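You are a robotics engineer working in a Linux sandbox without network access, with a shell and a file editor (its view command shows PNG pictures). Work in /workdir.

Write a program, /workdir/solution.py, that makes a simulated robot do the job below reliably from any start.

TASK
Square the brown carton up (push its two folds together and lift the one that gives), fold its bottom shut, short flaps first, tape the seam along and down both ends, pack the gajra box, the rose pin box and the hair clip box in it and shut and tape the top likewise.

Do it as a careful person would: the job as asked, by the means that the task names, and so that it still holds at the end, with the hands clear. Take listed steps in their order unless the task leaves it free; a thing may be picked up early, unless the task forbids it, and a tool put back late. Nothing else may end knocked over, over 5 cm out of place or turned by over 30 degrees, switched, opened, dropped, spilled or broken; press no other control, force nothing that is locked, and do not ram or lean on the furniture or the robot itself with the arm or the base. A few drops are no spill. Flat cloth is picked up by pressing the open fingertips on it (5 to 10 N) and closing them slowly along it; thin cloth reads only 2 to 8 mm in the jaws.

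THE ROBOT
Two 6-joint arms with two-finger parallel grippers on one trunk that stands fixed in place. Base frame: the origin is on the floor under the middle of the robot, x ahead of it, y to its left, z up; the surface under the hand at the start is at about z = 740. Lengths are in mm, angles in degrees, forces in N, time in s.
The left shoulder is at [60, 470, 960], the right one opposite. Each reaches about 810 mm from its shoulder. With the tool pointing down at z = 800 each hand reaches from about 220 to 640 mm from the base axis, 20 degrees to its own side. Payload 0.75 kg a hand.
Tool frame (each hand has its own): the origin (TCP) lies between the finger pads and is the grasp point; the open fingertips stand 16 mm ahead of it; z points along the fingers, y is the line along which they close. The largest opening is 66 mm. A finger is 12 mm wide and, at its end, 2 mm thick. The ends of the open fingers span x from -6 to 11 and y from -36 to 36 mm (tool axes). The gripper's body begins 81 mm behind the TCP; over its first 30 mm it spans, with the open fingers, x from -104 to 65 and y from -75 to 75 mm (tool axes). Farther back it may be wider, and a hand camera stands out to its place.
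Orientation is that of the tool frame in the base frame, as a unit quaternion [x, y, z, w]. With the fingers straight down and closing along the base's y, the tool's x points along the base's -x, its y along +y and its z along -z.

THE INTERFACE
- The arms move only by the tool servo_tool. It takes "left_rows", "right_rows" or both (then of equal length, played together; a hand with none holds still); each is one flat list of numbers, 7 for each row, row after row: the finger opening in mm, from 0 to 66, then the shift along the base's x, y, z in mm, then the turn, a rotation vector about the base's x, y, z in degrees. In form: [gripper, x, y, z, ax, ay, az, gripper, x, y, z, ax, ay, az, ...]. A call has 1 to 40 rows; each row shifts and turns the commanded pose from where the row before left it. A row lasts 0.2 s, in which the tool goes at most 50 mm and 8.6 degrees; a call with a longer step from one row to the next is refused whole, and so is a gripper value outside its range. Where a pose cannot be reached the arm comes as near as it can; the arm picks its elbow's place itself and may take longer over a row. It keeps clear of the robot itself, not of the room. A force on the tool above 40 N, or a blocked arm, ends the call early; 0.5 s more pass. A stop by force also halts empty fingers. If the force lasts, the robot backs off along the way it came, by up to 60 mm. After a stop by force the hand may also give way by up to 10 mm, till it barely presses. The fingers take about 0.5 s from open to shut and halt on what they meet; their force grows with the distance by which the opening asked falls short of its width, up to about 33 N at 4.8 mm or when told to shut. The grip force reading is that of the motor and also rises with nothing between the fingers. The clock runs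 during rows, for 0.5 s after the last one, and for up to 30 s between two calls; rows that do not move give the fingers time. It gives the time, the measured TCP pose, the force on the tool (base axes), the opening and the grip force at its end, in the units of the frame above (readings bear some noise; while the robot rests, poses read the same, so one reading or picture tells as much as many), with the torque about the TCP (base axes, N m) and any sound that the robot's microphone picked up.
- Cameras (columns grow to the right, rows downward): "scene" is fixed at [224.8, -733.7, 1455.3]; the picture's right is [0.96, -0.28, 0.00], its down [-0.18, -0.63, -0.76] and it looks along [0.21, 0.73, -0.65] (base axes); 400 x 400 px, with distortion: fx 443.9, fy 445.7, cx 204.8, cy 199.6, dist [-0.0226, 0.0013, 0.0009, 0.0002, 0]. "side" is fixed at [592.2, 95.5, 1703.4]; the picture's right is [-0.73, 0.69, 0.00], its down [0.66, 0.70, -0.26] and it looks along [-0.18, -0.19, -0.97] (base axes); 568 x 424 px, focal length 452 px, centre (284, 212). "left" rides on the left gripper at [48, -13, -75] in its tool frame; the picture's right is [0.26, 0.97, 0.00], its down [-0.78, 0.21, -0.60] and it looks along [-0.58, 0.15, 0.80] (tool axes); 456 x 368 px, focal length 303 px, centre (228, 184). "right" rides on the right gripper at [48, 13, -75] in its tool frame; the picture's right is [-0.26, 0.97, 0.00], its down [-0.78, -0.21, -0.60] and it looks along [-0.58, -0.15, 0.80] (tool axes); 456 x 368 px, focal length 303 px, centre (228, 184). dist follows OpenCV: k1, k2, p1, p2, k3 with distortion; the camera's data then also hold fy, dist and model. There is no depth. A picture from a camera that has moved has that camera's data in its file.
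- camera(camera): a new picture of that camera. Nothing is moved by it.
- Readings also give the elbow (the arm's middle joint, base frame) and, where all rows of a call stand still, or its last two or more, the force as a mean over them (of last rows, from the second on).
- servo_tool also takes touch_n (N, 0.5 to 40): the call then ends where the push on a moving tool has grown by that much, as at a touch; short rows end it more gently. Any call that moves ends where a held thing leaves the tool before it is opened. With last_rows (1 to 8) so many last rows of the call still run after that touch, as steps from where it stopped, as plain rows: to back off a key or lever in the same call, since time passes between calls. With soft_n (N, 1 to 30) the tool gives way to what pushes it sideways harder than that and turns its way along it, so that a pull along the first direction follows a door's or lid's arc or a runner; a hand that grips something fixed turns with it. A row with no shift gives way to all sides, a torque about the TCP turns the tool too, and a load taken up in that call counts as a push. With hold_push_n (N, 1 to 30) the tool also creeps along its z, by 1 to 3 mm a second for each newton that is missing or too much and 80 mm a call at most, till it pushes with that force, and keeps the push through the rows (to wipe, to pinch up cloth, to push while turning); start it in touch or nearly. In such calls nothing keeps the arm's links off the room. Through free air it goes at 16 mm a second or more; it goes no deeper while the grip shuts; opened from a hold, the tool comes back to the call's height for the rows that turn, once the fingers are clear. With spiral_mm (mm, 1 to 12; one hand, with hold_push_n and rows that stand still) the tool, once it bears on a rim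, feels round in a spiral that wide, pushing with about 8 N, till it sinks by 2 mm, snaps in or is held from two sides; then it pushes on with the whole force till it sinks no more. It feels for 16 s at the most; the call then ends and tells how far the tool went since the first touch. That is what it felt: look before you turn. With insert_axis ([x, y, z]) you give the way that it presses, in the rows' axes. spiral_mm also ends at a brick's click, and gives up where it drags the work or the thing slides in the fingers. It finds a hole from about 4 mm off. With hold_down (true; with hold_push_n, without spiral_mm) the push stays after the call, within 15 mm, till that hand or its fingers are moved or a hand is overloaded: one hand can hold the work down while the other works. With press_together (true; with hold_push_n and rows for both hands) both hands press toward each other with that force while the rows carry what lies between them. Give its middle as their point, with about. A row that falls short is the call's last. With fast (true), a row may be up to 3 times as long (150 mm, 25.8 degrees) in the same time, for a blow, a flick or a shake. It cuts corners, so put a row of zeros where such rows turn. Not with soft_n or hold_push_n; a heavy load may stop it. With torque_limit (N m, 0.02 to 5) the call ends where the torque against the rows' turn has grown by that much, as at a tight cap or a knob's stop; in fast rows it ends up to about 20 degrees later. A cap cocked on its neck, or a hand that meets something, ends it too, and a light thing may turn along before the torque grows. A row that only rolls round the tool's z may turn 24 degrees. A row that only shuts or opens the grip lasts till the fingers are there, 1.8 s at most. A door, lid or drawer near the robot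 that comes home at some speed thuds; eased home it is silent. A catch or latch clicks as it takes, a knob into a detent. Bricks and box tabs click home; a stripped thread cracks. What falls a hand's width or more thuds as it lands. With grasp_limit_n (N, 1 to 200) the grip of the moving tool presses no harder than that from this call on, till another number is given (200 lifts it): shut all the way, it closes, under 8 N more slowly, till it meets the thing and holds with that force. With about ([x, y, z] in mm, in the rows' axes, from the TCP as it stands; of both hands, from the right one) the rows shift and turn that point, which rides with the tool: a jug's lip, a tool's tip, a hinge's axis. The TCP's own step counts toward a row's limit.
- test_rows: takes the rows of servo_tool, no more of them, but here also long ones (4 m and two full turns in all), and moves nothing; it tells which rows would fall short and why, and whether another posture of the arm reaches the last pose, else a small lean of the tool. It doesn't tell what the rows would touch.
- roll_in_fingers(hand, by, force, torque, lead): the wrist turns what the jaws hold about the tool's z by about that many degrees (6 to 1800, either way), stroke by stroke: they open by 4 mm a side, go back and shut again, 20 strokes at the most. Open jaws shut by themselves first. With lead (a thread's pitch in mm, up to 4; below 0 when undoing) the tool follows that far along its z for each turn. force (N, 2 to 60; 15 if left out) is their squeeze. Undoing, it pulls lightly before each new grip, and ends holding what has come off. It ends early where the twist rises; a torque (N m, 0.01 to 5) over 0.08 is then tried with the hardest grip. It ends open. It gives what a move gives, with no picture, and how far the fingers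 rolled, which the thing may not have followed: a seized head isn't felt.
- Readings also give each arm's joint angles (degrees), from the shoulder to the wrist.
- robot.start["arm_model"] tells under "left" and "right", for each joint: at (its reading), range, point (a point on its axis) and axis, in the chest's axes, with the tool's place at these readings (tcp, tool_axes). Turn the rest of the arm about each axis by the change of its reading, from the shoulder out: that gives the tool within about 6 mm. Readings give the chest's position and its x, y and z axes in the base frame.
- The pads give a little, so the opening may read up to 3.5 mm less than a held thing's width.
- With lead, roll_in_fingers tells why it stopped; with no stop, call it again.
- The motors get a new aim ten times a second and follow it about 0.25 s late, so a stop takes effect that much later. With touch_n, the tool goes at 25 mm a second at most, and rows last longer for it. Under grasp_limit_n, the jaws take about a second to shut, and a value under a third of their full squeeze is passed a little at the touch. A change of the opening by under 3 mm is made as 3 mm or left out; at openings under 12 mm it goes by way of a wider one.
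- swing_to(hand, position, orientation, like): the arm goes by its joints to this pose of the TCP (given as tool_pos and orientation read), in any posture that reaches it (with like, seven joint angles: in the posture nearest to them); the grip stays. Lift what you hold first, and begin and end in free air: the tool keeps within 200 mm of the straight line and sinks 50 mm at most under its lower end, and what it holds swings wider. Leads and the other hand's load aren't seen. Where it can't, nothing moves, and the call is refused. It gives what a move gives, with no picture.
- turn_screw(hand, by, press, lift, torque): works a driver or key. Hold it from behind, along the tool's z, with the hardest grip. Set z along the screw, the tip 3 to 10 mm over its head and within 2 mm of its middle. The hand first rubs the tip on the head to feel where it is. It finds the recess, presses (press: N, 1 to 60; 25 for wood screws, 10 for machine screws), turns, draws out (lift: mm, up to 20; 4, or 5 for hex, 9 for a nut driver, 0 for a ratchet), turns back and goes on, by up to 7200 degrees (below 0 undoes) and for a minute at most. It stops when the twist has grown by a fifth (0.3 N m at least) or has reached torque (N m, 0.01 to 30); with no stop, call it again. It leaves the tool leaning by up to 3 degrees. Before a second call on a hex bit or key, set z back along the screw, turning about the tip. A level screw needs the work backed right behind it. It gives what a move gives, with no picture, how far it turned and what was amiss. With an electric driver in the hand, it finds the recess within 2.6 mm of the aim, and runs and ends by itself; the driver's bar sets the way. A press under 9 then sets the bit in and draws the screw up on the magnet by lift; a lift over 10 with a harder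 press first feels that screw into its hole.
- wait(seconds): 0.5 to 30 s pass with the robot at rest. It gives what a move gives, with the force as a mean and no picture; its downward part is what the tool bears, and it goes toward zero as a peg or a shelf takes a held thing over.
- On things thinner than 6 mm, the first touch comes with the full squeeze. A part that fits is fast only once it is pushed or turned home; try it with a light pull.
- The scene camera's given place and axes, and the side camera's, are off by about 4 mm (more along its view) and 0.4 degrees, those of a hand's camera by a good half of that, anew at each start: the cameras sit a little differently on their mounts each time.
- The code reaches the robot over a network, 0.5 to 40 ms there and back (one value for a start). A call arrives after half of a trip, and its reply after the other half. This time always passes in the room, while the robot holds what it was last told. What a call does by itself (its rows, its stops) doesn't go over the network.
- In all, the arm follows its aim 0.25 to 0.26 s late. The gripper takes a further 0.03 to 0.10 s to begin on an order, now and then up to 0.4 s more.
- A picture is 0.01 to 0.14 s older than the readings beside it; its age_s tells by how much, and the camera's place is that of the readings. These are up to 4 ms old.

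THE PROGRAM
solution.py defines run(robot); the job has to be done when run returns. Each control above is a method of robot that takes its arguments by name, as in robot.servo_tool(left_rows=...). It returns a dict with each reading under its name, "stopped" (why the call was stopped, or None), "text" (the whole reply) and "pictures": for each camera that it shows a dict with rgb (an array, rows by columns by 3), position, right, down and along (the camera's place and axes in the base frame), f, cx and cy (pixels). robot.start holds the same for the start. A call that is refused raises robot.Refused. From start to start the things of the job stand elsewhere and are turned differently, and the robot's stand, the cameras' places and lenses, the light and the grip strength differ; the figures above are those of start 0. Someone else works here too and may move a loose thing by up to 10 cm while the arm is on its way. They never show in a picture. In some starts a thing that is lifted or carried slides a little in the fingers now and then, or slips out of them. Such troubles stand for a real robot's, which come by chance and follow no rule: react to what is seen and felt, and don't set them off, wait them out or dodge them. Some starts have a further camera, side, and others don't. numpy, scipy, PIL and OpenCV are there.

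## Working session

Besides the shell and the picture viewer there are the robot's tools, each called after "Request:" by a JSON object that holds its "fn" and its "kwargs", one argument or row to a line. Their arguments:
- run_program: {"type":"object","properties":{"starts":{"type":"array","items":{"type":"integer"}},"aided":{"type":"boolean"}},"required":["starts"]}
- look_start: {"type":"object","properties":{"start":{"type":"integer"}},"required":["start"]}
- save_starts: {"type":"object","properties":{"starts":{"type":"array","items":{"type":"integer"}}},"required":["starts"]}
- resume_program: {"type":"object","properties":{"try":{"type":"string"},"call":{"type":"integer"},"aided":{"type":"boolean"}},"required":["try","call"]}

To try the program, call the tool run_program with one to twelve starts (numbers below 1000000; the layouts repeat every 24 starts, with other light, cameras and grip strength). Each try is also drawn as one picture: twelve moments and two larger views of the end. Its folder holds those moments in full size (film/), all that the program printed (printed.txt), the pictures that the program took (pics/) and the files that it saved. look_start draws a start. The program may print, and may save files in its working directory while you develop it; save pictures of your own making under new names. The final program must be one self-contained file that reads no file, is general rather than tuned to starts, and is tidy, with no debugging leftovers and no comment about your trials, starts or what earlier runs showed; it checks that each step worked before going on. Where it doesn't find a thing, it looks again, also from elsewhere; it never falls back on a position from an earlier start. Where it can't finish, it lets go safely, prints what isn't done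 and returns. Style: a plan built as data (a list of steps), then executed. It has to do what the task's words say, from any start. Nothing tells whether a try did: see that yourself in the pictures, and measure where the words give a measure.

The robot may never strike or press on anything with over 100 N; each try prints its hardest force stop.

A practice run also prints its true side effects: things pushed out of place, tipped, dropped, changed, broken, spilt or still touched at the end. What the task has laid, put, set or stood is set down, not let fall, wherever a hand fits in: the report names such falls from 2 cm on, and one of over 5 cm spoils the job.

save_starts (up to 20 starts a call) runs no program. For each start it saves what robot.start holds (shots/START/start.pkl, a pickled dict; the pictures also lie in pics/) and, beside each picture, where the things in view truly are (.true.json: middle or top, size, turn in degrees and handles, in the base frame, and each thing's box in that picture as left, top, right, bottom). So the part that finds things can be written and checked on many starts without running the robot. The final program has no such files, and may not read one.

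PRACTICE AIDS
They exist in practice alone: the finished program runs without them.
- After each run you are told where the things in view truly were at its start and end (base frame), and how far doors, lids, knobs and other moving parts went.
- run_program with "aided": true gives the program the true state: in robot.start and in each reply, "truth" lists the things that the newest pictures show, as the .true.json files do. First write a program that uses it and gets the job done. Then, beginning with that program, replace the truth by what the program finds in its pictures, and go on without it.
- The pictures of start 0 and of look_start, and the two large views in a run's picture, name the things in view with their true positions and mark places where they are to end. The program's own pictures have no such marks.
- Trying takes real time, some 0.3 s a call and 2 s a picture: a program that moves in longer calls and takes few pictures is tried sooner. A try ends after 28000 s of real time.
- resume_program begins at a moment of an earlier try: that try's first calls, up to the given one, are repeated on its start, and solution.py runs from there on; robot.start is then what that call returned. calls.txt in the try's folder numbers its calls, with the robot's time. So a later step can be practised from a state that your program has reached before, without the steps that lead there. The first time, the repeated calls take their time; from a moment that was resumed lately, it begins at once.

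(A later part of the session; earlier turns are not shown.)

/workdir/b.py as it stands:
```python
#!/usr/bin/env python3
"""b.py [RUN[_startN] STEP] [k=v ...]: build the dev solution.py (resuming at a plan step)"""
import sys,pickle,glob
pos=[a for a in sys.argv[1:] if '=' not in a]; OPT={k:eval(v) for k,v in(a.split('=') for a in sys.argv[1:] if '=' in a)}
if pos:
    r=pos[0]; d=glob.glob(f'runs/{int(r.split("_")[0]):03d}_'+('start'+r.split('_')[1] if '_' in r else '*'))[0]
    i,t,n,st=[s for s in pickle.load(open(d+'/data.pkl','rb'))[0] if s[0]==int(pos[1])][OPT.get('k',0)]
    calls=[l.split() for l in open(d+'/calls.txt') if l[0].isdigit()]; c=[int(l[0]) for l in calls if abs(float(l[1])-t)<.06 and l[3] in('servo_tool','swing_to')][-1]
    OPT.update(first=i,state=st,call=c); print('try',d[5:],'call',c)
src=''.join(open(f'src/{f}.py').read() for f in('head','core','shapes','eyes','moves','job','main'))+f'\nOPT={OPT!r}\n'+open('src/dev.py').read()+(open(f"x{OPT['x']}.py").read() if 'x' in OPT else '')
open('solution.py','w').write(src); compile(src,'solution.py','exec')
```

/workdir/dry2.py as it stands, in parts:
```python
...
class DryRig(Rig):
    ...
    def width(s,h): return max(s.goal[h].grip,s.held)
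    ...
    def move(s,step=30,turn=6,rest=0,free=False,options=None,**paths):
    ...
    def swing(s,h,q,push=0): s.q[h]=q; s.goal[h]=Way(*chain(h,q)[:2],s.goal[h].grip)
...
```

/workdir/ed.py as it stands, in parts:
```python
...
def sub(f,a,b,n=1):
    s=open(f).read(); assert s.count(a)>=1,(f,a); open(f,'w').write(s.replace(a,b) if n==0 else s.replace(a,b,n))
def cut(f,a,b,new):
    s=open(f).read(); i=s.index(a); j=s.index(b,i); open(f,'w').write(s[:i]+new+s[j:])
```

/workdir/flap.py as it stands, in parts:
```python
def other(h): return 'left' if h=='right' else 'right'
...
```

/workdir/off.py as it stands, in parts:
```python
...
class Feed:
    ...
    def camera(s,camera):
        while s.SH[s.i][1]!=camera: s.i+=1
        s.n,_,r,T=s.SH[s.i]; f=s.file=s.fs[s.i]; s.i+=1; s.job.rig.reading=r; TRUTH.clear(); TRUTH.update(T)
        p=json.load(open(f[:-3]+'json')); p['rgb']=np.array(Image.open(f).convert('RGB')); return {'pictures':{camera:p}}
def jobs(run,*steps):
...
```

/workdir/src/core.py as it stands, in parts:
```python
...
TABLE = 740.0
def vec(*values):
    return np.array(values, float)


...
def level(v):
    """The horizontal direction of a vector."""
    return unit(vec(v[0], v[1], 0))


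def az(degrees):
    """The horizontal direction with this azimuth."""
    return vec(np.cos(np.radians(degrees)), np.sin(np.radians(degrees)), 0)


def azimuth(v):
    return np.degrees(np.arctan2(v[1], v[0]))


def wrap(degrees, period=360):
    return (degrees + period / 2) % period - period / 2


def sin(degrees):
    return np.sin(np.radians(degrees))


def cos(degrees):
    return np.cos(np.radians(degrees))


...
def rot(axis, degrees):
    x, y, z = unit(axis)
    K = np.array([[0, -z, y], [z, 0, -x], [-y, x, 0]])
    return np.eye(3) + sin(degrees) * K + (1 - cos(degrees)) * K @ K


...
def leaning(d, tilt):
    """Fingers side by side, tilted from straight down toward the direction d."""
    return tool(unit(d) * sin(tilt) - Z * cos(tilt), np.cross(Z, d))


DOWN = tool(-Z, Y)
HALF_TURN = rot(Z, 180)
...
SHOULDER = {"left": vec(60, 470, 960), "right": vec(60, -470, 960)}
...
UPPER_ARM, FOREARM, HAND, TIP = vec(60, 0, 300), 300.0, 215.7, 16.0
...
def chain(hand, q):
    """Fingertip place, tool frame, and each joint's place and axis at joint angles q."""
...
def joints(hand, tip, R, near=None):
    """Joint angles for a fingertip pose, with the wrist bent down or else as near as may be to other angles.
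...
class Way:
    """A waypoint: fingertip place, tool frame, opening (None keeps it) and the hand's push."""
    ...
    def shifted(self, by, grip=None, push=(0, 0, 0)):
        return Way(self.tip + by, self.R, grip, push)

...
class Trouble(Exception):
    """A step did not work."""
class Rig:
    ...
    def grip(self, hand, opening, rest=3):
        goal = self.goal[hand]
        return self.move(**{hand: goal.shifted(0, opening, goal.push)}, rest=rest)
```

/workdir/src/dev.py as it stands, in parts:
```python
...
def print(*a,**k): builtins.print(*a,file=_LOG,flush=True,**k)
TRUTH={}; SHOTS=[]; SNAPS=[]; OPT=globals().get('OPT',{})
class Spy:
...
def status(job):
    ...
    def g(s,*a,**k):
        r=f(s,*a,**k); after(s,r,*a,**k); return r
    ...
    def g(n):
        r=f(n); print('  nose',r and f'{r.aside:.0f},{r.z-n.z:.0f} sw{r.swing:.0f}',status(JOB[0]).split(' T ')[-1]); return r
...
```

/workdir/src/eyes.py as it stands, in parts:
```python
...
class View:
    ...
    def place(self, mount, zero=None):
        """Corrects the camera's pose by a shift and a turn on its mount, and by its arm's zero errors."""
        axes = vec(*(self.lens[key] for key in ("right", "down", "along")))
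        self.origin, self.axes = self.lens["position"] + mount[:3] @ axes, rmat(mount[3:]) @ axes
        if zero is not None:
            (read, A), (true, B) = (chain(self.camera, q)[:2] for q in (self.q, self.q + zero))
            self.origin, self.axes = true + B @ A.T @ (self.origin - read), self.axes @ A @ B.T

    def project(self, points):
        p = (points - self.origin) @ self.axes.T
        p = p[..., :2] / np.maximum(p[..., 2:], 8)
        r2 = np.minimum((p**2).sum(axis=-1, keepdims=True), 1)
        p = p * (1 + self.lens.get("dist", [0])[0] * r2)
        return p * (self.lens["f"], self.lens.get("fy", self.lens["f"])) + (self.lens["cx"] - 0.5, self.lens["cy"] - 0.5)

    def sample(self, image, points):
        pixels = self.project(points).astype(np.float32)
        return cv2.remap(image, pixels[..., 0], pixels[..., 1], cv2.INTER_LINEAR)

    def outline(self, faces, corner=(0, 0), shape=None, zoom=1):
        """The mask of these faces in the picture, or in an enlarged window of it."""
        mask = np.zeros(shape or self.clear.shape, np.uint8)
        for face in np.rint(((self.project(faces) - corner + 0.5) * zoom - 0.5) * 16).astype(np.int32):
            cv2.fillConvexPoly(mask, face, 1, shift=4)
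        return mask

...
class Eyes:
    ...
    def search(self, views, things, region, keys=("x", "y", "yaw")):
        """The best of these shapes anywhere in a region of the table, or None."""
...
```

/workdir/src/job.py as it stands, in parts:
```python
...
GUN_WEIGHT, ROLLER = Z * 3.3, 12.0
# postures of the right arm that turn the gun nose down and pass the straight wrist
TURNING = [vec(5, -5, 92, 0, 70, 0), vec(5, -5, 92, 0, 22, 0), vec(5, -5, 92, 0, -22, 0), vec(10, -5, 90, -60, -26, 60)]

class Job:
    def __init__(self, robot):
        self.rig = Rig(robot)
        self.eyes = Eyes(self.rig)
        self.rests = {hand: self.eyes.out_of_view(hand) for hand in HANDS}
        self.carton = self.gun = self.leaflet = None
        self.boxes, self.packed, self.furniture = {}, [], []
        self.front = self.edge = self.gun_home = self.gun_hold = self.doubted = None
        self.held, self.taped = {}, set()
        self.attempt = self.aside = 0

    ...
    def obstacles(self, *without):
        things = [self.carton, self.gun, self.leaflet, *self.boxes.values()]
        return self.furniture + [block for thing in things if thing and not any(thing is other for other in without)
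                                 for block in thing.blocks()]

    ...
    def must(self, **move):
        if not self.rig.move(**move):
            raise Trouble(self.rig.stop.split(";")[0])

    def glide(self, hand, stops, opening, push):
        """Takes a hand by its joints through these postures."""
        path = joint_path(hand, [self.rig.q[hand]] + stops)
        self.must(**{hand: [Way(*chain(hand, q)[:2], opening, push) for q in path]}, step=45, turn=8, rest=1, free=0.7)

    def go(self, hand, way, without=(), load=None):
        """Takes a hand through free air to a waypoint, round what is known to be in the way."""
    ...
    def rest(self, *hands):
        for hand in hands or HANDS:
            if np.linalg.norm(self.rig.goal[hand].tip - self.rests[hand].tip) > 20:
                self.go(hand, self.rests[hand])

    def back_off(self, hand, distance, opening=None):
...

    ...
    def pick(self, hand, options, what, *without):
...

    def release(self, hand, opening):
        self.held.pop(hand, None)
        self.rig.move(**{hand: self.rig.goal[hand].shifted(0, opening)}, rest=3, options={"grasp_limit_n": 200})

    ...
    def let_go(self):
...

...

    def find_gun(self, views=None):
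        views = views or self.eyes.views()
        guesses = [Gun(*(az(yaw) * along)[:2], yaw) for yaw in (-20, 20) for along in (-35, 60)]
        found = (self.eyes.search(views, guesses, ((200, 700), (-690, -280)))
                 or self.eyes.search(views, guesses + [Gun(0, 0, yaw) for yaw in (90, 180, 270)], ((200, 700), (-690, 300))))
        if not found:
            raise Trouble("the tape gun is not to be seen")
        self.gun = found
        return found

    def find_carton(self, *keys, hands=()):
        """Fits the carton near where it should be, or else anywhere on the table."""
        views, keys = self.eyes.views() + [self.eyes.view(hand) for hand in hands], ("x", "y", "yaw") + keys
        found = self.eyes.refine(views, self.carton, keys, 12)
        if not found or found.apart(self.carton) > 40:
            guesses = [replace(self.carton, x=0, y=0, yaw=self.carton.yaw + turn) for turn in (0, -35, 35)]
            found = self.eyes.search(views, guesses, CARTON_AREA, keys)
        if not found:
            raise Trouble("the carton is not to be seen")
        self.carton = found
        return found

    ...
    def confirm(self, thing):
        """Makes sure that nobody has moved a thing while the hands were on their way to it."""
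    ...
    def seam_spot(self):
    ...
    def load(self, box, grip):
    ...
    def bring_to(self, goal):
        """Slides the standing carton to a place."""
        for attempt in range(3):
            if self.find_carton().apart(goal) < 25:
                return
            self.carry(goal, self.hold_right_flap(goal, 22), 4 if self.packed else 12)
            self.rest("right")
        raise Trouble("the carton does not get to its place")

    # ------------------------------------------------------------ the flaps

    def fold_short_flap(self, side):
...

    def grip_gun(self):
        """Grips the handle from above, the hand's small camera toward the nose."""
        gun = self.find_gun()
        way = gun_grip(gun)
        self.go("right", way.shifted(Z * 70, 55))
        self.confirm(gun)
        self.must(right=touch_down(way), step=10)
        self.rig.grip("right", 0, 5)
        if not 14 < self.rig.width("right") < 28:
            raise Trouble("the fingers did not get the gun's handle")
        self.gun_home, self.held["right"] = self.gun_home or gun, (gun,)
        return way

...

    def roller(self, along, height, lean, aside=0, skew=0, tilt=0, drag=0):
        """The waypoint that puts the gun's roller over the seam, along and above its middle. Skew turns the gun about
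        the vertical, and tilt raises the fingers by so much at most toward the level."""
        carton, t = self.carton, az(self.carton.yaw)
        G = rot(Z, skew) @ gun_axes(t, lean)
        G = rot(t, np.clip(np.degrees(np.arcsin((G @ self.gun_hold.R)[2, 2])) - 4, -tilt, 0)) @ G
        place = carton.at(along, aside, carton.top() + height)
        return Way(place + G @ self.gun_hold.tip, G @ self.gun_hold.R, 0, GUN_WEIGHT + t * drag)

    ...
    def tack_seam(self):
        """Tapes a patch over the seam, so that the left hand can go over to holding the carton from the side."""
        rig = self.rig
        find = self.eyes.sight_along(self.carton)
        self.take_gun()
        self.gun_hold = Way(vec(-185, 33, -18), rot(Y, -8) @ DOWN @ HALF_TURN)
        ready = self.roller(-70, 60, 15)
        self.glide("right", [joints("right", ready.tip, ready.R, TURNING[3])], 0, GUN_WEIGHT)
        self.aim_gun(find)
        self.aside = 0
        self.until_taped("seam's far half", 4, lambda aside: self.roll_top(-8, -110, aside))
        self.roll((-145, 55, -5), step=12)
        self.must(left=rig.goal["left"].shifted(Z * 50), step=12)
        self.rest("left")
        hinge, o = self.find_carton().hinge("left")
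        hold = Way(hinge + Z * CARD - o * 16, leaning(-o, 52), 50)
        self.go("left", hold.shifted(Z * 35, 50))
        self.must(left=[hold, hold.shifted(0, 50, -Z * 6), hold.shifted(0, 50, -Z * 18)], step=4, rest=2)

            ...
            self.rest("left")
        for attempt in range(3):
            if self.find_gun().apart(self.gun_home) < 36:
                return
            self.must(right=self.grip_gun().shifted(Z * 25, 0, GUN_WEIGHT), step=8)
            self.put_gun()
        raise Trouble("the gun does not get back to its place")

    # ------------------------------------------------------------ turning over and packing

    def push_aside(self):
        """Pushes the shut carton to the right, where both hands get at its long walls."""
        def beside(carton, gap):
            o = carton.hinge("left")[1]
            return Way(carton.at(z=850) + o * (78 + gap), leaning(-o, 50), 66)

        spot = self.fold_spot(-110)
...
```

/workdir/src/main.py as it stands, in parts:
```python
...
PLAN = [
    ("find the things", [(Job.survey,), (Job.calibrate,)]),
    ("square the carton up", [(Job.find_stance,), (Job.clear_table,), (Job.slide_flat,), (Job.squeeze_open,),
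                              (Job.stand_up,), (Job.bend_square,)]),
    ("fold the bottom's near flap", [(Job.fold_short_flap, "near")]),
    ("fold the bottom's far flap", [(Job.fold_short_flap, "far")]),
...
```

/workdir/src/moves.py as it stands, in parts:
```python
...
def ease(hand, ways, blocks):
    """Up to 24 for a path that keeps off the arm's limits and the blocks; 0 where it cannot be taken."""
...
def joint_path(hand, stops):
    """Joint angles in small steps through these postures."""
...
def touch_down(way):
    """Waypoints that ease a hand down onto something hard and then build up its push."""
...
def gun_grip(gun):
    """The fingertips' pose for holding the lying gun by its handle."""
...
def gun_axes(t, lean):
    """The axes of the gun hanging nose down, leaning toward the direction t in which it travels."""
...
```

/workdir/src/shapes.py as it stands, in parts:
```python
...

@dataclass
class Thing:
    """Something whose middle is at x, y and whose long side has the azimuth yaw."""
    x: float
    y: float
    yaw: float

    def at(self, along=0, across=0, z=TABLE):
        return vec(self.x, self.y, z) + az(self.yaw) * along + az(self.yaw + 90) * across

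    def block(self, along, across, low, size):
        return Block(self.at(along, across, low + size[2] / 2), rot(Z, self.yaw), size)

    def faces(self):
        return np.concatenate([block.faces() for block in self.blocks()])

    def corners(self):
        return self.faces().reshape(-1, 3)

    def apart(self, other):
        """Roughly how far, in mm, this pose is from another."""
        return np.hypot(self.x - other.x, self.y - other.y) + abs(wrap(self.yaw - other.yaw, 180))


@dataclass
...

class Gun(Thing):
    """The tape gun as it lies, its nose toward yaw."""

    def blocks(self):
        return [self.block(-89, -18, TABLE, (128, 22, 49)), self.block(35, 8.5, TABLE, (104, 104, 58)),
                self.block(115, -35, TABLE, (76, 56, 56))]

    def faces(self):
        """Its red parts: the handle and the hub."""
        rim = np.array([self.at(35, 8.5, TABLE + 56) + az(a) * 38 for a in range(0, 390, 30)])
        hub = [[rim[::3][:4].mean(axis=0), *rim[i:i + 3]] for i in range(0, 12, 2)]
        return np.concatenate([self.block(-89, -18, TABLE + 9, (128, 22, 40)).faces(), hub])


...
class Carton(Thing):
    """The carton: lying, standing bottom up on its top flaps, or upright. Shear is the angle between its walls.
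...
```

View /workdir/v/a.png

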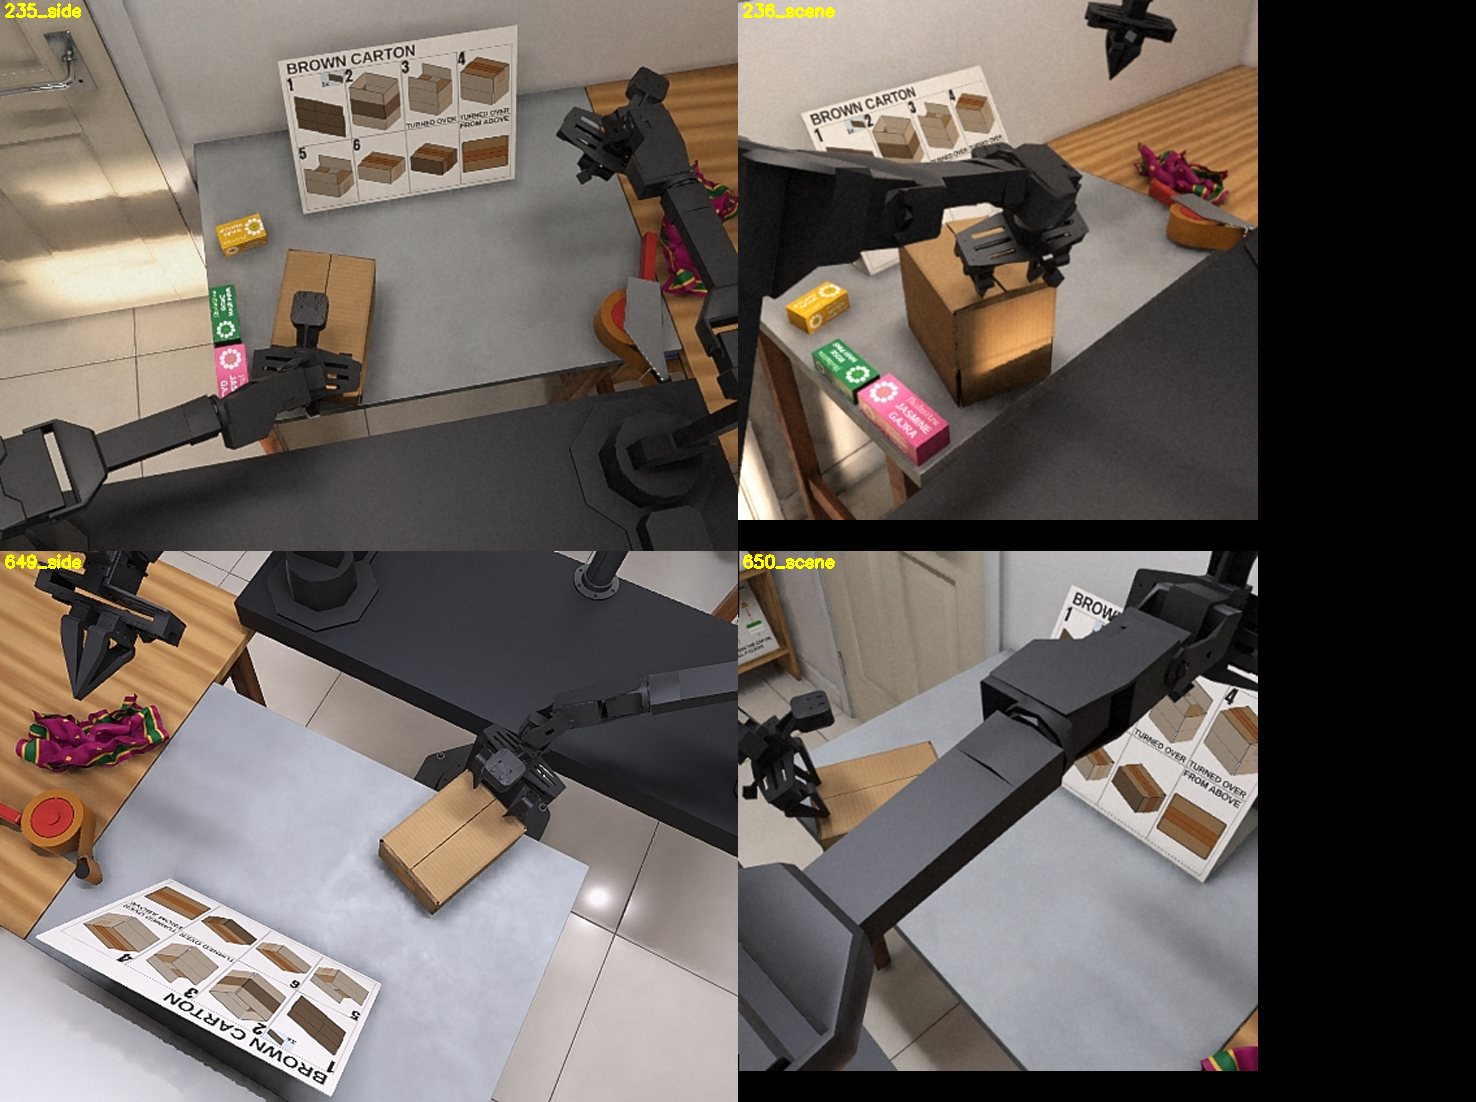

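```bash
cd /workdir && cat > e45.py <<'EOF'
from ed import *
cut(S,'class Gun(Thing):','@dataclass\nclass Nose','''@dataclass
class Gun(Thing):
    """The tape gun as it lies, its nose toward yaw. Face is -1 where its side plate is up."""
    face: int = 1

    def at(self, along=0, across=0, z=TABLE):
        return super().at(along, across * self.face, z)

    def apart(self, other):
        return np.hypot(self.x - other.x, self.y - other.y) + abs(wrap(self.yaw - other.yaw)) + 180 * (self.face != other.face)

    def blocks(self):
        return [self.block(-89, -18, TABLE, (128, 22, 49)), self.block(35, 8.5, TABLE, (104, 104, 58)),
                self.block(115, -35, TABLE, (76, 56, 56))]

    def faces(self):
        """Its red parts: the handle and the hub, as far as the plate leaves them bare."""
        length, arc = (128, (0, 360)) if self.face > 0 else (112, (15, 165))
        rim = [self.at(35 + 38 * cos(a), 8.5 + 38 * sin(a), TABLE + 56) for a in np.linspace(*arc, 13)]
        hub = [[rim[0], *rim[i:i + 3]] for i in range(0, 12, 2)]
        return np.concatenate([self.block(length / 2 - 153, -18, TABLE + 9, (length, 22, 40)).faces(), hub])


''')
cut(J,'    def find_gun(self','    def find_carton','''    def find_gun(self, views=None):
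        """Looks for the gun; once it has been handled, lying any way round and either side up."""
        views, yaws = views or self.eyes.views(), range(0, 360, 30) if self.gun_home else (-20, 20)
        guesses = [Gun(*-Gun(0, 0, yaw, face).at(*red)[:2], yaw, face) for yaw in yaws
                   for face, red in ((1, (35, 8)), (1, (-70, -18)), (-1, (-90, -18))) if face > 0 or self.gun_home]
        found = (self.eyes.search(views, guesses, ((200, 760), (-760, -230)))
                 or self.eyes.search(views, guesses, ((200, 760), (-230, 300))))
        if not found:
            raise Trouble("the tape gun is not to be seen")
        self.gun = found
        return found

''')
EOF
cp -r src bak/s100; cat ed.py; python3 e45.py; cat > t21.py <<'EOF'
exec(open('off.py').read())
import time
ims=[]
for run in sys.argv[1:]:
    last=None
    for last in jobs(run,*range(40)): pass
    tag,job,feed=last; feed.i=len(feed.SH)-2
    views=job.eyes.views(); job.gun_home=job.gun; t=time.time()
    try: g=job.find_gun(views)
    except Trouble: g=job.gun; print('none')
    T=TRUTH['red tape gun']; print(tag,g,T['centre'],T['yaw'],T['tilt'],T['handles'],time.time()-t)
    for v in views:
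        im=cv2.resize(v.lens['rgb'][...,::-1].copy(),None,fx=3,fy=3,interpolation=cv2.INTER_CUBIC)
        m=v.outline(g.faces(),shape=im.shape[:2],zoom=3); cv2.drawContours(im,cv2.findContours(m,cv2.RETR_LIST,cv2.CHAIN_APPROX_NONE)[0],-1,(0,255,0),1)
        c=(v.project(g.at(z=770))*3).astype(int); im=cv2.copyMakeBorder(im,900,900,900,900,0); ims.append(im[c[1]+680:c[1]+1120,c[0]+720:c[0]+1080])
cv2.imwrite('v/a.png',np.hstack([i for i in ims if i.shape[:2]==(440,360)]))
EOF
python3 t21.py 098_start1 102_start17
```

```text
H,C,S,E,M,J,D=['src/%s.py'%n for n in('head','core','shapes','eyes','moves','job','dev')]
def sub(f,a,b,n=1):
    s=open(f).read(); assert s.count(a)>=1,(f,a); open(f,'w').write(s.replace(a,b) if n==0 else s.replace(a,b,n))
def cut(f,a,b,new):
    s=open(f).read(); i=s.index(a); j=s.index(b,i); open(f,'w').write(s[:i]+new+s[j:])
098_1/11 Gun(x=np.float64(517.4422863405995), y=np.float64(-706.0884572681199), yaw=np.float64(330.0), face=-1) [339.0, -578.0, 767.0] 157.0 176 [[418.0, -630.0, 761.0]] 1.4418439865112305
102_17/27 Gun(x=np.float64(709.0), y=np.float64(-691.0), yaw=np.float64(93.0), face=1) [488.0, -487.0, 908.0] 7.0 22 [[405.0, -515.0, 944.0]] 0.6992835998535156
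```

View /workdir/v/a.png

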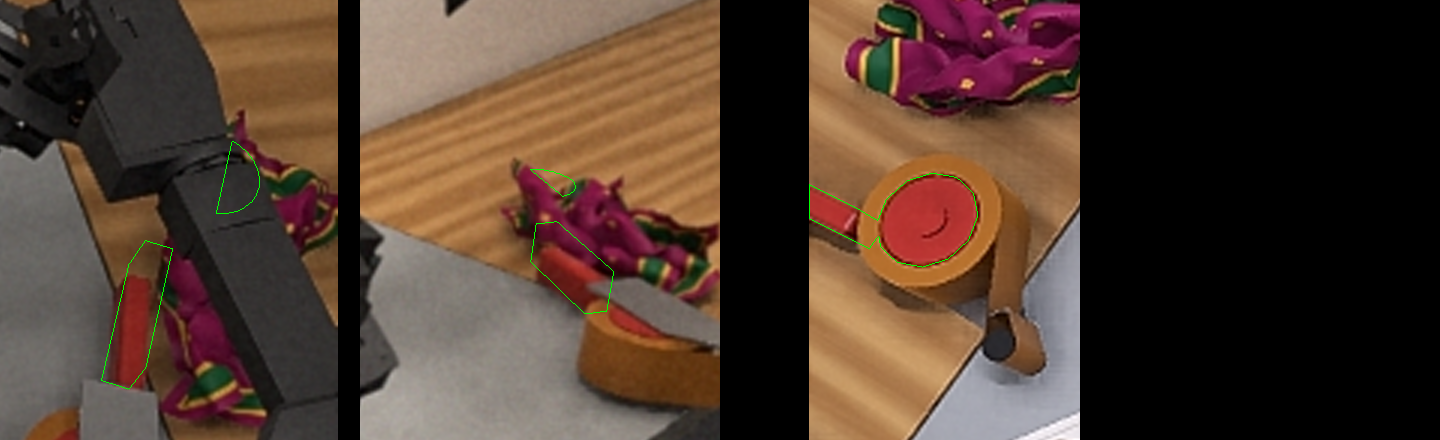

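```bash
cd /workdir && cat > t22.py <<'EOF'
exec(open('off.py').read())
def sim(front,gy,T,gyaw=0):
    gun=Gun(front+190,gy,gyaw); w=gun_grip(gun); q0=joints('right',w.tip+Z*160,w.R); rel=46
    for n,(a,b) in enumerate(zip([q0]+T,T)):
        lo=1e9
        for q in joint_path('right',[a,b]):
            tip,R=chain('right',q)[:2]
            for it in range(100):
                d=R[:,0]*cos(rel)+R[:,2]*sin(rel); dd=-R[:,0]*sin(rel)+R[:,2]*cos(rel); tq=-dd[2]
                if abs(tq)<=.695: break
                rel+=np.sign(tq)
            nose=tip-R[:,2]*25+d*195; lo=min(lo,nose[2]); com=tip-R[:,2]*25+d*70
        print(n,b,'tip',tip,'nose',nose,'com rel',com[:2]-(front,gy),'rel',rel,'low',round(lo),'fingers az',round(azimuth(R[:,2])),'pitch',round(np.degrees(np.arcsin(R[2,2]))),'roll',round(np.degrees(np.arcsin(R[2,1]))))
old=[vec(5, -5, 92, 0, 70, 0), vec(5, -5, 92, 0, 22, 0), vec(5, -5, 92, 0, -22, 0), vec(10, -5, 90, -60, -26, 60)]
sim(252,-450,old)
for front,gy in((206,-400),(303,-400),(206,-560),(303,-560)):
    print(front,gy); spot=vec(front+190,gy+110,0)-SHOULDER['right']*vec(1,1,0); w=azimuth(spot); s=(np.linalg.norm(spot)-450)/5.2
    T=[vec(w,s+18,102-s,0,52,0),vec(w,s,120-s,0,20,0),vec(w-25,s,122-s,-35,-35,30),vec(w-30,s+5,122-s,-40,-68,30)]
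    sim(front,gy,T)
c=Carton(376,-25,162,'bottom up',90); G=gun_axes(az(162),15); h=Way(vec(-185, 33, -18), rot(Y, -8) @ DOWN @ HALF_TURN)
for z in(902,838): print(joints('right',c.at(-70,0,z+60)+G@h.tip,G@h.R,old[3]))
EOF
python3 t22.py
```

```text
0 [ 5. -5. 92.  0. 70.  0.] tip [ 476. -434. 1081.] nose [ 409. -439.  918.] com rel [194.  14.] rel 50.0 low 794 fingers az 5 pitch -67 roll 0
1 [ 5. -5. 92.  0. 22.  0.] tip [ 595. -423. 1210.] nose [ 672. -416. 1051.] com rel [355.  28.] rel 50.0 low 922 fingers az 5 pitch -19 roll 0
2 [  5.  -5.  92.   0. -22.   0.] tip [ 587. -424. 1371.] nose [ 699. -414. 1220.] com rel [361.  28.] rel 19.0 low 1083 fingers az 5 pitch 25 roll 0
3 [ 10.  -5.  90. -60. -26.  60.] tip [ 559. -299. 1354.] nose [ 641. -262. 1188.] com rel [324. 156.] rel 18.0 low 1188 fingers az 33 pitch 17 roll -4
206 -400
0 [ 28.   5. 115.   0.  52.   0.] tip [ 390. -293.  890.] nose [ 291. -346.  753.] com rel [147.  87.] rel 48.0 low 753 fingers az 28 pitch -82 roll 0
1 [ 28. -13. 133.   0.  20.   0.] tip [ 402. -287.  951.] nose [ 382. -297.  775.] com rel [180. 105.] rel 48.0 low 751 fingers az 28 pitch -50 roll 0
2 [  3. -13. 135. -35. -35.  30.] tip [ 503. -374. 1099.] nose [ 604. -330.  960.] com rel [319.  35.] rel 46.0 low 789 fingers az 22 pitch -2 roll 1
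3 [ -2.  -8. 135. -40. -68.  30.] tip [ 477. -355. 1159.] nose [ 571. -294. 1010.] com rel [293.  58.] rel 24.0 low 969 fingers az 38 pitch 20 roll -3
303 -400
0 [23. 22. 98.  0. 52.  0.] tip [ 481. -295.  853.] nose [ 377. -338.  716.] com rel [139.  89.] rel 48.0 low 716 fingers az 23 pitch -82 roll 0
1 [ 23.   4. 116.   0.  20.   0.] tip [ 501. -287.  940.] nose [ 480. -296.  765.] com rel [181. 106.] rel 48.0 low 719 fingers az 23 pitch -50 roll 0
2 [ -2.   4. 118. -35. -35.  30.] tip [ 599. -422. 1089.] nose [ 704. -388.  949.] com rel [319. -14.] rel 46.0 low 779 fingers az 17 pitch -2 roll 1
3 [ -7.   9. 118. -40. -68.  30.] tip [ 573. -407. 1141.] nose [ 673. -356.  992.] com rel [293.   3.] rel 24.0 low 958 fingers az 32 pitch 20 roll -3
206 -560
0 [  3.  -4. 124.   0.  52.   0.] tip [ 389. -450.  900.] nose [ 274. -457.  765.] com rel [140. 107.] rel 47.0 low 765 fingers az 3 pitch -82 roll 0
1 [  3. -22. 142.   0.  20.   0.] tip [ 402. -450.  946.] nose [ 376. -451.  770.] com rel [176. 109.] rel 47.0 low 757 fingers az 3 pitch -50 roll 0
2 [-22. -22. 144. -35. -35.  30.] tip [ 460. -552. 1094.] nose [ 570. -555.  955.] com rel [278.   8.] rel 46.0 low 784 fingers az -2 pitch -2 roll 1
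3 [-27. -17. 144. -40. -68.  30.] tip [ 446. -519. 1158.] nose [ 557. -504. 1009.] com rel [265.  43.] rel 24.0 low 965 fingers az 13 pitch 20 roll -3
303 -560
0 [  3.  15. 105.   0.  52.   0.] tip [ 484. -450.  871.] nose [ 372. -456.  734.] com rel [139. 108.] rel 48.0 low 734 fingers az 3 pitch -82 roll 0
1 [  3.  -3. 123.   0.  20.   0.] tip [ 501. -450.  948.] nose [ 478. -451.  772.] com rel [180. 110.] rel 48.0 low 735 fingers az 3 pitch -50 roll 0
2 [-22.  -3. 125. -35. -35.  30.] tip [ 551. -595. 1096.] nose [ 661. -599.  957.] com rel [271. -36.] rel 46.0 low 787 fingers az -3 pitch -2 roll 1
3 [-27.   2. 125. -40. -68.  30.] tip [ 533. -570. 1151.] nose [ 644. -556. 1003.] com rel [255.  -8.] rel 24.0 low 965 fingers az 12 pitch 20 roll -3
[ 39.   7.  97. -82. -31.  60.]
[ 39.  11. 105. -64. -34.  40.]
```

```bash
cd /workdir && python3 - <<'EOF'
s=open('t22.py').read()
i=s.index('old=['); s=s[:i]+'''
for front,gy in((206,-400),(303,-400),(206,-560),(303,-560)):
    print(front,gy); spot=vec(front+190,gy+110,0)-SHOULDER['right']*vec(1,1,0); w=azimuth(spot); s=(np.linalg.norm(spot)-495)/5.2
    T=[vec(w,s+15,96-s,0,45,0),vec(w,s,113-s,0,20,0),vec(w-12,s,118-s,-48,-58,38)]
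    sim(front,gy,T)
'''
open('t22.py','w').write(s)
EOF
python3 t22.py; python3 -c "
import pickle;s=pickle.load(open('shots/0/start.pkl','rb'));m=s['arm_model']['right'];print([ (j['range']) for j in (m['joints'] if 'joints' in m else m)] if not isinstance(m,dict) or 'joints' in m else m)"
```

```text
206 -400
0 [ 28.  -7. 118.   0.  45.   0.] tip [ 405. -285.  960.] nose [ 349. -315.  796.] com rel [173. 101.] rel 50.0 low 789 fingers az 28 pitch -66 roll 0
1 [ 28. -22. 135.   0.  20.   0.] tip [ 393. -292.  996.] nose [ 398. -289.  820.] com rel [178. 104.] rel 50.0 low 799 fingers az 28 pitch -43 roll 0
2 [ 16. -22. 140. -48. -58.  38.] tip [ 375. -237. 1174.] nose [ 447. -153. 1027.] com rel [186. 180.] rel 29.0 low 837 fingers az 57 pitch 15 roll -5
303 -400
0 [ 23.  10. 101.   0.  45.   0.] tip [ 502. -286.  940.] nose [ 443. -311.  776.] com rel [172. 103.] rel 50.0 low 775 fingers az 23 pitch -66 roll 0
1 [ 23.  -5. 118.   0.  20.   0.] tip [ 492. -291. 1000.] nose [ 497. -288.  823.] com rel [180. 106.] rel 50.0 low 784 fingers az 23 pitch -43 roll 0
2 [ 11.  -5. 123. -48. -58.  38.] tip [ 484. -253. 1178.] nose [ 564. -175. 1031.] com rel [200. 163.] rel 29.0 low 841 fingers az 51 pitch 15 roll -5
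206 -560
0 [  3. -15. 126.   0.  45.   0.] tip [ 405. -449.  961.] nose [ 338. -453.  797.] com rel [168. 109.] rel 49.0 low 790 fingers az 3 pitch -66 roll 0
1 [  3. -30. 143.   0.  20.   0.] tip [ 393. -450.  985.] nose [ 395. -450.  808.] com rel [176. 109.] rel 49.0 low 796 fingers az 3 pitch -43 roll 0
2 [ -9. -30. 148. -48. -58.  38.] tip [ 400. -384. 1163.] nose [ 500. -337. 1016.] com rel [217. 185.] rel 29.0 low 825 fingers az 32 pitch 15 roll -5
303 -560
0 [  3.   3. 108.   0.  45.   0.] tip [ 504. -450.  952.] nose [ 440. -452.  787.] com rel [171. 109.] rel 50.0 low 786 fingers az 3 pitch -66 roll 0
1 [  3. -12. 125.   0.  20.   0.] tip [ 491. -450. 1002.] nose [ 496. -450.  825.] com rel [178. 109.] rel 50.0 low 793 fingers az 3 pitch -43 roll 0
2 [ -9. -12. 130. -48. -58.  38.] tip [ 497. -404. 1179.] nose [ 598. -359. 1033.] com rel [217. 164.] rel 29.0 low 842 fingers az 31 pitch 15 roll -5
{'at': [50.68, 9.93, 0.0, 80.8, 0.03, 90.59, 50.41], 'range': [[-175.0, 175.0], [-104.0, 70.0], [0.0, 0.0], [2.0, 178.0], [-175.0, 175.0], [-105.0, 126.0], [-175.0, 175.0]], 'point': [[60.0, -470.0, -48.0], [60.0, -470.0, 0.0], [60.0, -470.0, 0.0], [129.9, -384.6, 285.2], [256.7, -229.9, 282.7], [320.0, -152.5, 281.4], [318.4, -154.4, 176.7]], 'axis': [[0.0, 0.0, 1.0], [-0.7737, 0.6336, 0.0], [0.0, 0.0, 0.0], [-0.7737, 0.6336, 0.0], [0.6336, 0.7736, -0.0127], [-0.7736, 0.6336, 0.0005], [-0.015, -0.0175, -0.9997]], 'slides': [False, False, False, False, False, False, False], 'tcp': [317.1, -156.0, 81.7], 'tool_axes': [[-0.9999, -0.0038, 0.0142], [-0.0041, 0.9998, -0.0174], [-0.0142, -0.0175, -0.9997]]}
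```

```bash
cd /workdir && cat > e46.py <<'EOF'
from ed import *
cut(J,'# postures of the right arm that turn','\n\nclass Job','')
cut(J,'    def grip_gun(self','    def roller(self','''    def fetch_gun(self):
        """Where a fall has left the gun upside down or out of easy reach, lifts it by its handle's end so that it hangs
        in the fingers, and lays it down in its place."""
        def raised(gun, angle, tilt, roll, side=0):
            tip = gun.at(141 - 266 * cos(angle), -18, TABLE + 10 + 266 * sin(angle))
            return Way(tip, rot(az(gun.yaw), side) @ leaning(az(gun.yaw), tilt) @ rot(Z, roll))

        def within_reach(way):
            wrist = way.tip - way.R[:, 2] * HAND - SHOULDER["right"]
            out, roll = np.hypot(*wrist[:2]), joints("right", way.tip, way.R)[5]
            shift = np.clip(out, 280, np.sqrt(575**2 - wrist[2]**2)) - out
            return Way(way.tip + level(wrist) * shift, way.R @ rot(Z, np.clip(roll, -160, 160) - roll), 0, GUN_WEIGHT)

        for attempt in range(3 if self.gun_home else 0):
            gun, options = self.find_gun(), []
            if gun.face > 0 and gun.at(-43).dot(Y) > self.edge - 770 and ease("right", [gun_grip(gun)], self.obstacles(gun)[1:]):
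                return
            for roll, tilt, side in product((0, 180), (0, 25, -25, 45, -45), (0, 15, -15, 30, -30)):
                way = raised(gun, 0, tilt, roll, side)
                lift = [within_reach(raised(gun, angle, tilt * share, roll, side * share).shifted(Z * up))
                        for angle, share, up in ((25, 1, 0), (55, 0.7, 0), (85, 0.4, 0), (85, 0.4, 45))]
                lay = [within_reach(raised(self.gun_home, angle, angle / 2.5, roll + 90 * (1 - gun.face)).shifted(Z * up))
                       for angle, up in ((80, 50), (75, 0), (50, 0), (25, 0), (0, 2))]
                options.append((abs(tilt) / 12 + abs(side) / 4, [way.shifted(-way.R[:, 2] * 70, 55), way] + lift, (way, lift, lay)))
            way, lift, lay = self.pick("right", options, "the fallen gun", gun)
            self.go("right", way.shifted(-way.R[:, 2] * 70, 55))
            self.must(right=way, step=8, rest=1)
            self.rig.move(right=way.shifted(0, 0), rest=7, options={"grasp_limit_n": 20})
            if self.rig.width("right") > 14:
                self.must(right=lift, step=12, turn=4)
                self.glide("right", [joints("right", lay[0].tip, lay[0].R)], 0, GUN_WEIGHT)
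                self.must(right=lay[1:], step=10, turn=4, rest=2)
            self.release("right", 55)
            self.back_off("right", 80)
            self.rest("right")

    def grip_gun(self):
        """Grips the handle from above, the hand's small camera toward the nose."""
        gun = self.find_gun()
        way, self.gun_home = gun_grip(gun), self.gun_home or gun
        self.go("right", way.shifted(Z * 70, 55))
        self.confirm(gun)
        self.must(right=touch_down(way), step=10)
        self.rig.grip("right", 0, 5)
        if not 14 < self.rig.width("right") < 28 or gun.face < 0:
            raise Trouble("the fingers did not get the gun's handle")
        self.held["right"] = (gun,)
        return way

    def turning(self):
        """Postures, low over the free part of the table, in which the right arm turns the gun nose down. The straight
        wrist lies between the last two."""
        spot = vec(self.front + 190, min(self.edge - 575, -340), 960) - SHOULDER["right"]
        waist, out = azimuth(spot), (np.linalg.norm(spot) - 495) / 5.2
        return [vec(waist, out + 13, 96 - out, 0, 45, 0), vec(waist, out, 113 - out, 0, 20, 0),
                vec(waist - 12, out + 6, 120 - out, -42, -66, 28)]

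    def take_gun(self):
        """Lifts the gun, turns it nose down and eases the grip for a moment, so that it hangs straight."""
        *down, up = self.turning()
        self.must(right=self.grip_gun().shifted(Z * 160, push=GUN_WEIGHT), step=12)
        self.glide("right", down, 0, GUN_WEIGHT)
        self.rig.swing("right", up, GUN_WEIGHT)
        for squeeze in (12, 200):
            self.must(right=self.rig.goal["right"], rest=5, options={"grasp_limit_n": squeeze})
        if self.rig.width("right") < 12:
            raise Trouble("the gun has slipped out")

    def put_gun(self):
        way, (first, second, up) = gun_grip(self.gun_home), self.turning()
        above = way.shifted(Z * 160)
        if self.rig.q["right"][4] < 0:
            self.glide("right", [up], 0, GUN_WEIGHT)
            self.rig.swing("right", second, GUN_WEIGHT)
            self.glide("right", [first], 0, GUN_WEIGHT)
        self.glide("right", [joints("right", above.tip, above.R)], 0, GUN_WEIGHT)
        self.must(right=[way.shifted(Z * 25, 0, GUN_WEIGHT), way.shifted(0, 0)], step=8, rest=2)
        self.release("right", 55)
        self.back_off("right", 80)
        self.rest("right")

''')
sub(J,'ready.R, TURNING[3])]','ready.R, rig.q["right"])]')
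cut(J,'        for attempt in range(3):\n            if self.find_gun().apart','    # ------------------------------------------------------------ turning over','''        for attempt in range(3):
            self.fetch_gun()
            if self.find_gun().apart(self.gun_home) < 36 + 20 * self.attempt:
                return
            self.must(right=self.grip_gun().shifted(Z * 160, 0, GUN_WEIGHT), step=12)
            self.put_gun()
        raise Trouble("the gun does not get back to its place")

''')
EOF
python3 e46.py; cat > x7.py <<'EOF'
def drops(s):
    import random
    rnd=random.Random(int(s.edge*7+s.gun.x)); rig=s.rig; s.bring_to(s.seam_spot())
    def tg():
        g=TRUTH['red tape gun']; return f"T {vec(*g['centre'])-(s.gun_home.x,s.gun_home.y,0)} yaw{g['yaw']:.0f} tilt{g['tilt']} n{rig.robot.n-g['n']}"
    for k,phase in enumerate(rnd.sample(range(6),6)):
        try:
            a,b,c=s.turning(); s.must(right=s.grip_gun().shifted(Z*160,push=GUN_WEIGHT),step=12)
            if phase==0: s.glide('right',[(a+rig.q['right'])/2],0,GUN_WEIGHT)
            else: s.glide('right',[a,b][:phase],0,GUN_WEIGHT)
            if phase>2: rig.swing('right',c,GUN_WEIGHT)
            if phase>3:
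                for sq in(12,200): s.must(right=rig.goal['right'],rest=5,options={'grasp_limit_n':sq})
                rig.robot.camera(camera='right'); print('   eased',status(s).split(' T ')[-1])
            if phase==5: s.put_gun()
            else: s.release('right',66); s.rest('right')
            s.find_gun(); print(f'drop {phase} [{rig.robot.n}]',tg()); n=rig.robot.n
            s.fetch_gun()
            if rig.robot.n>n+3: print(f'  fetched [{rig.robot.n}]',tg())
        except (Trouble,rig.robot.Refused) as e:
            print('  trouble',e); s.let_go()
PLAN[2:]=[('drops',[(drops,)])]
EOF
./b.py x=7
```

```text
(no output)
```

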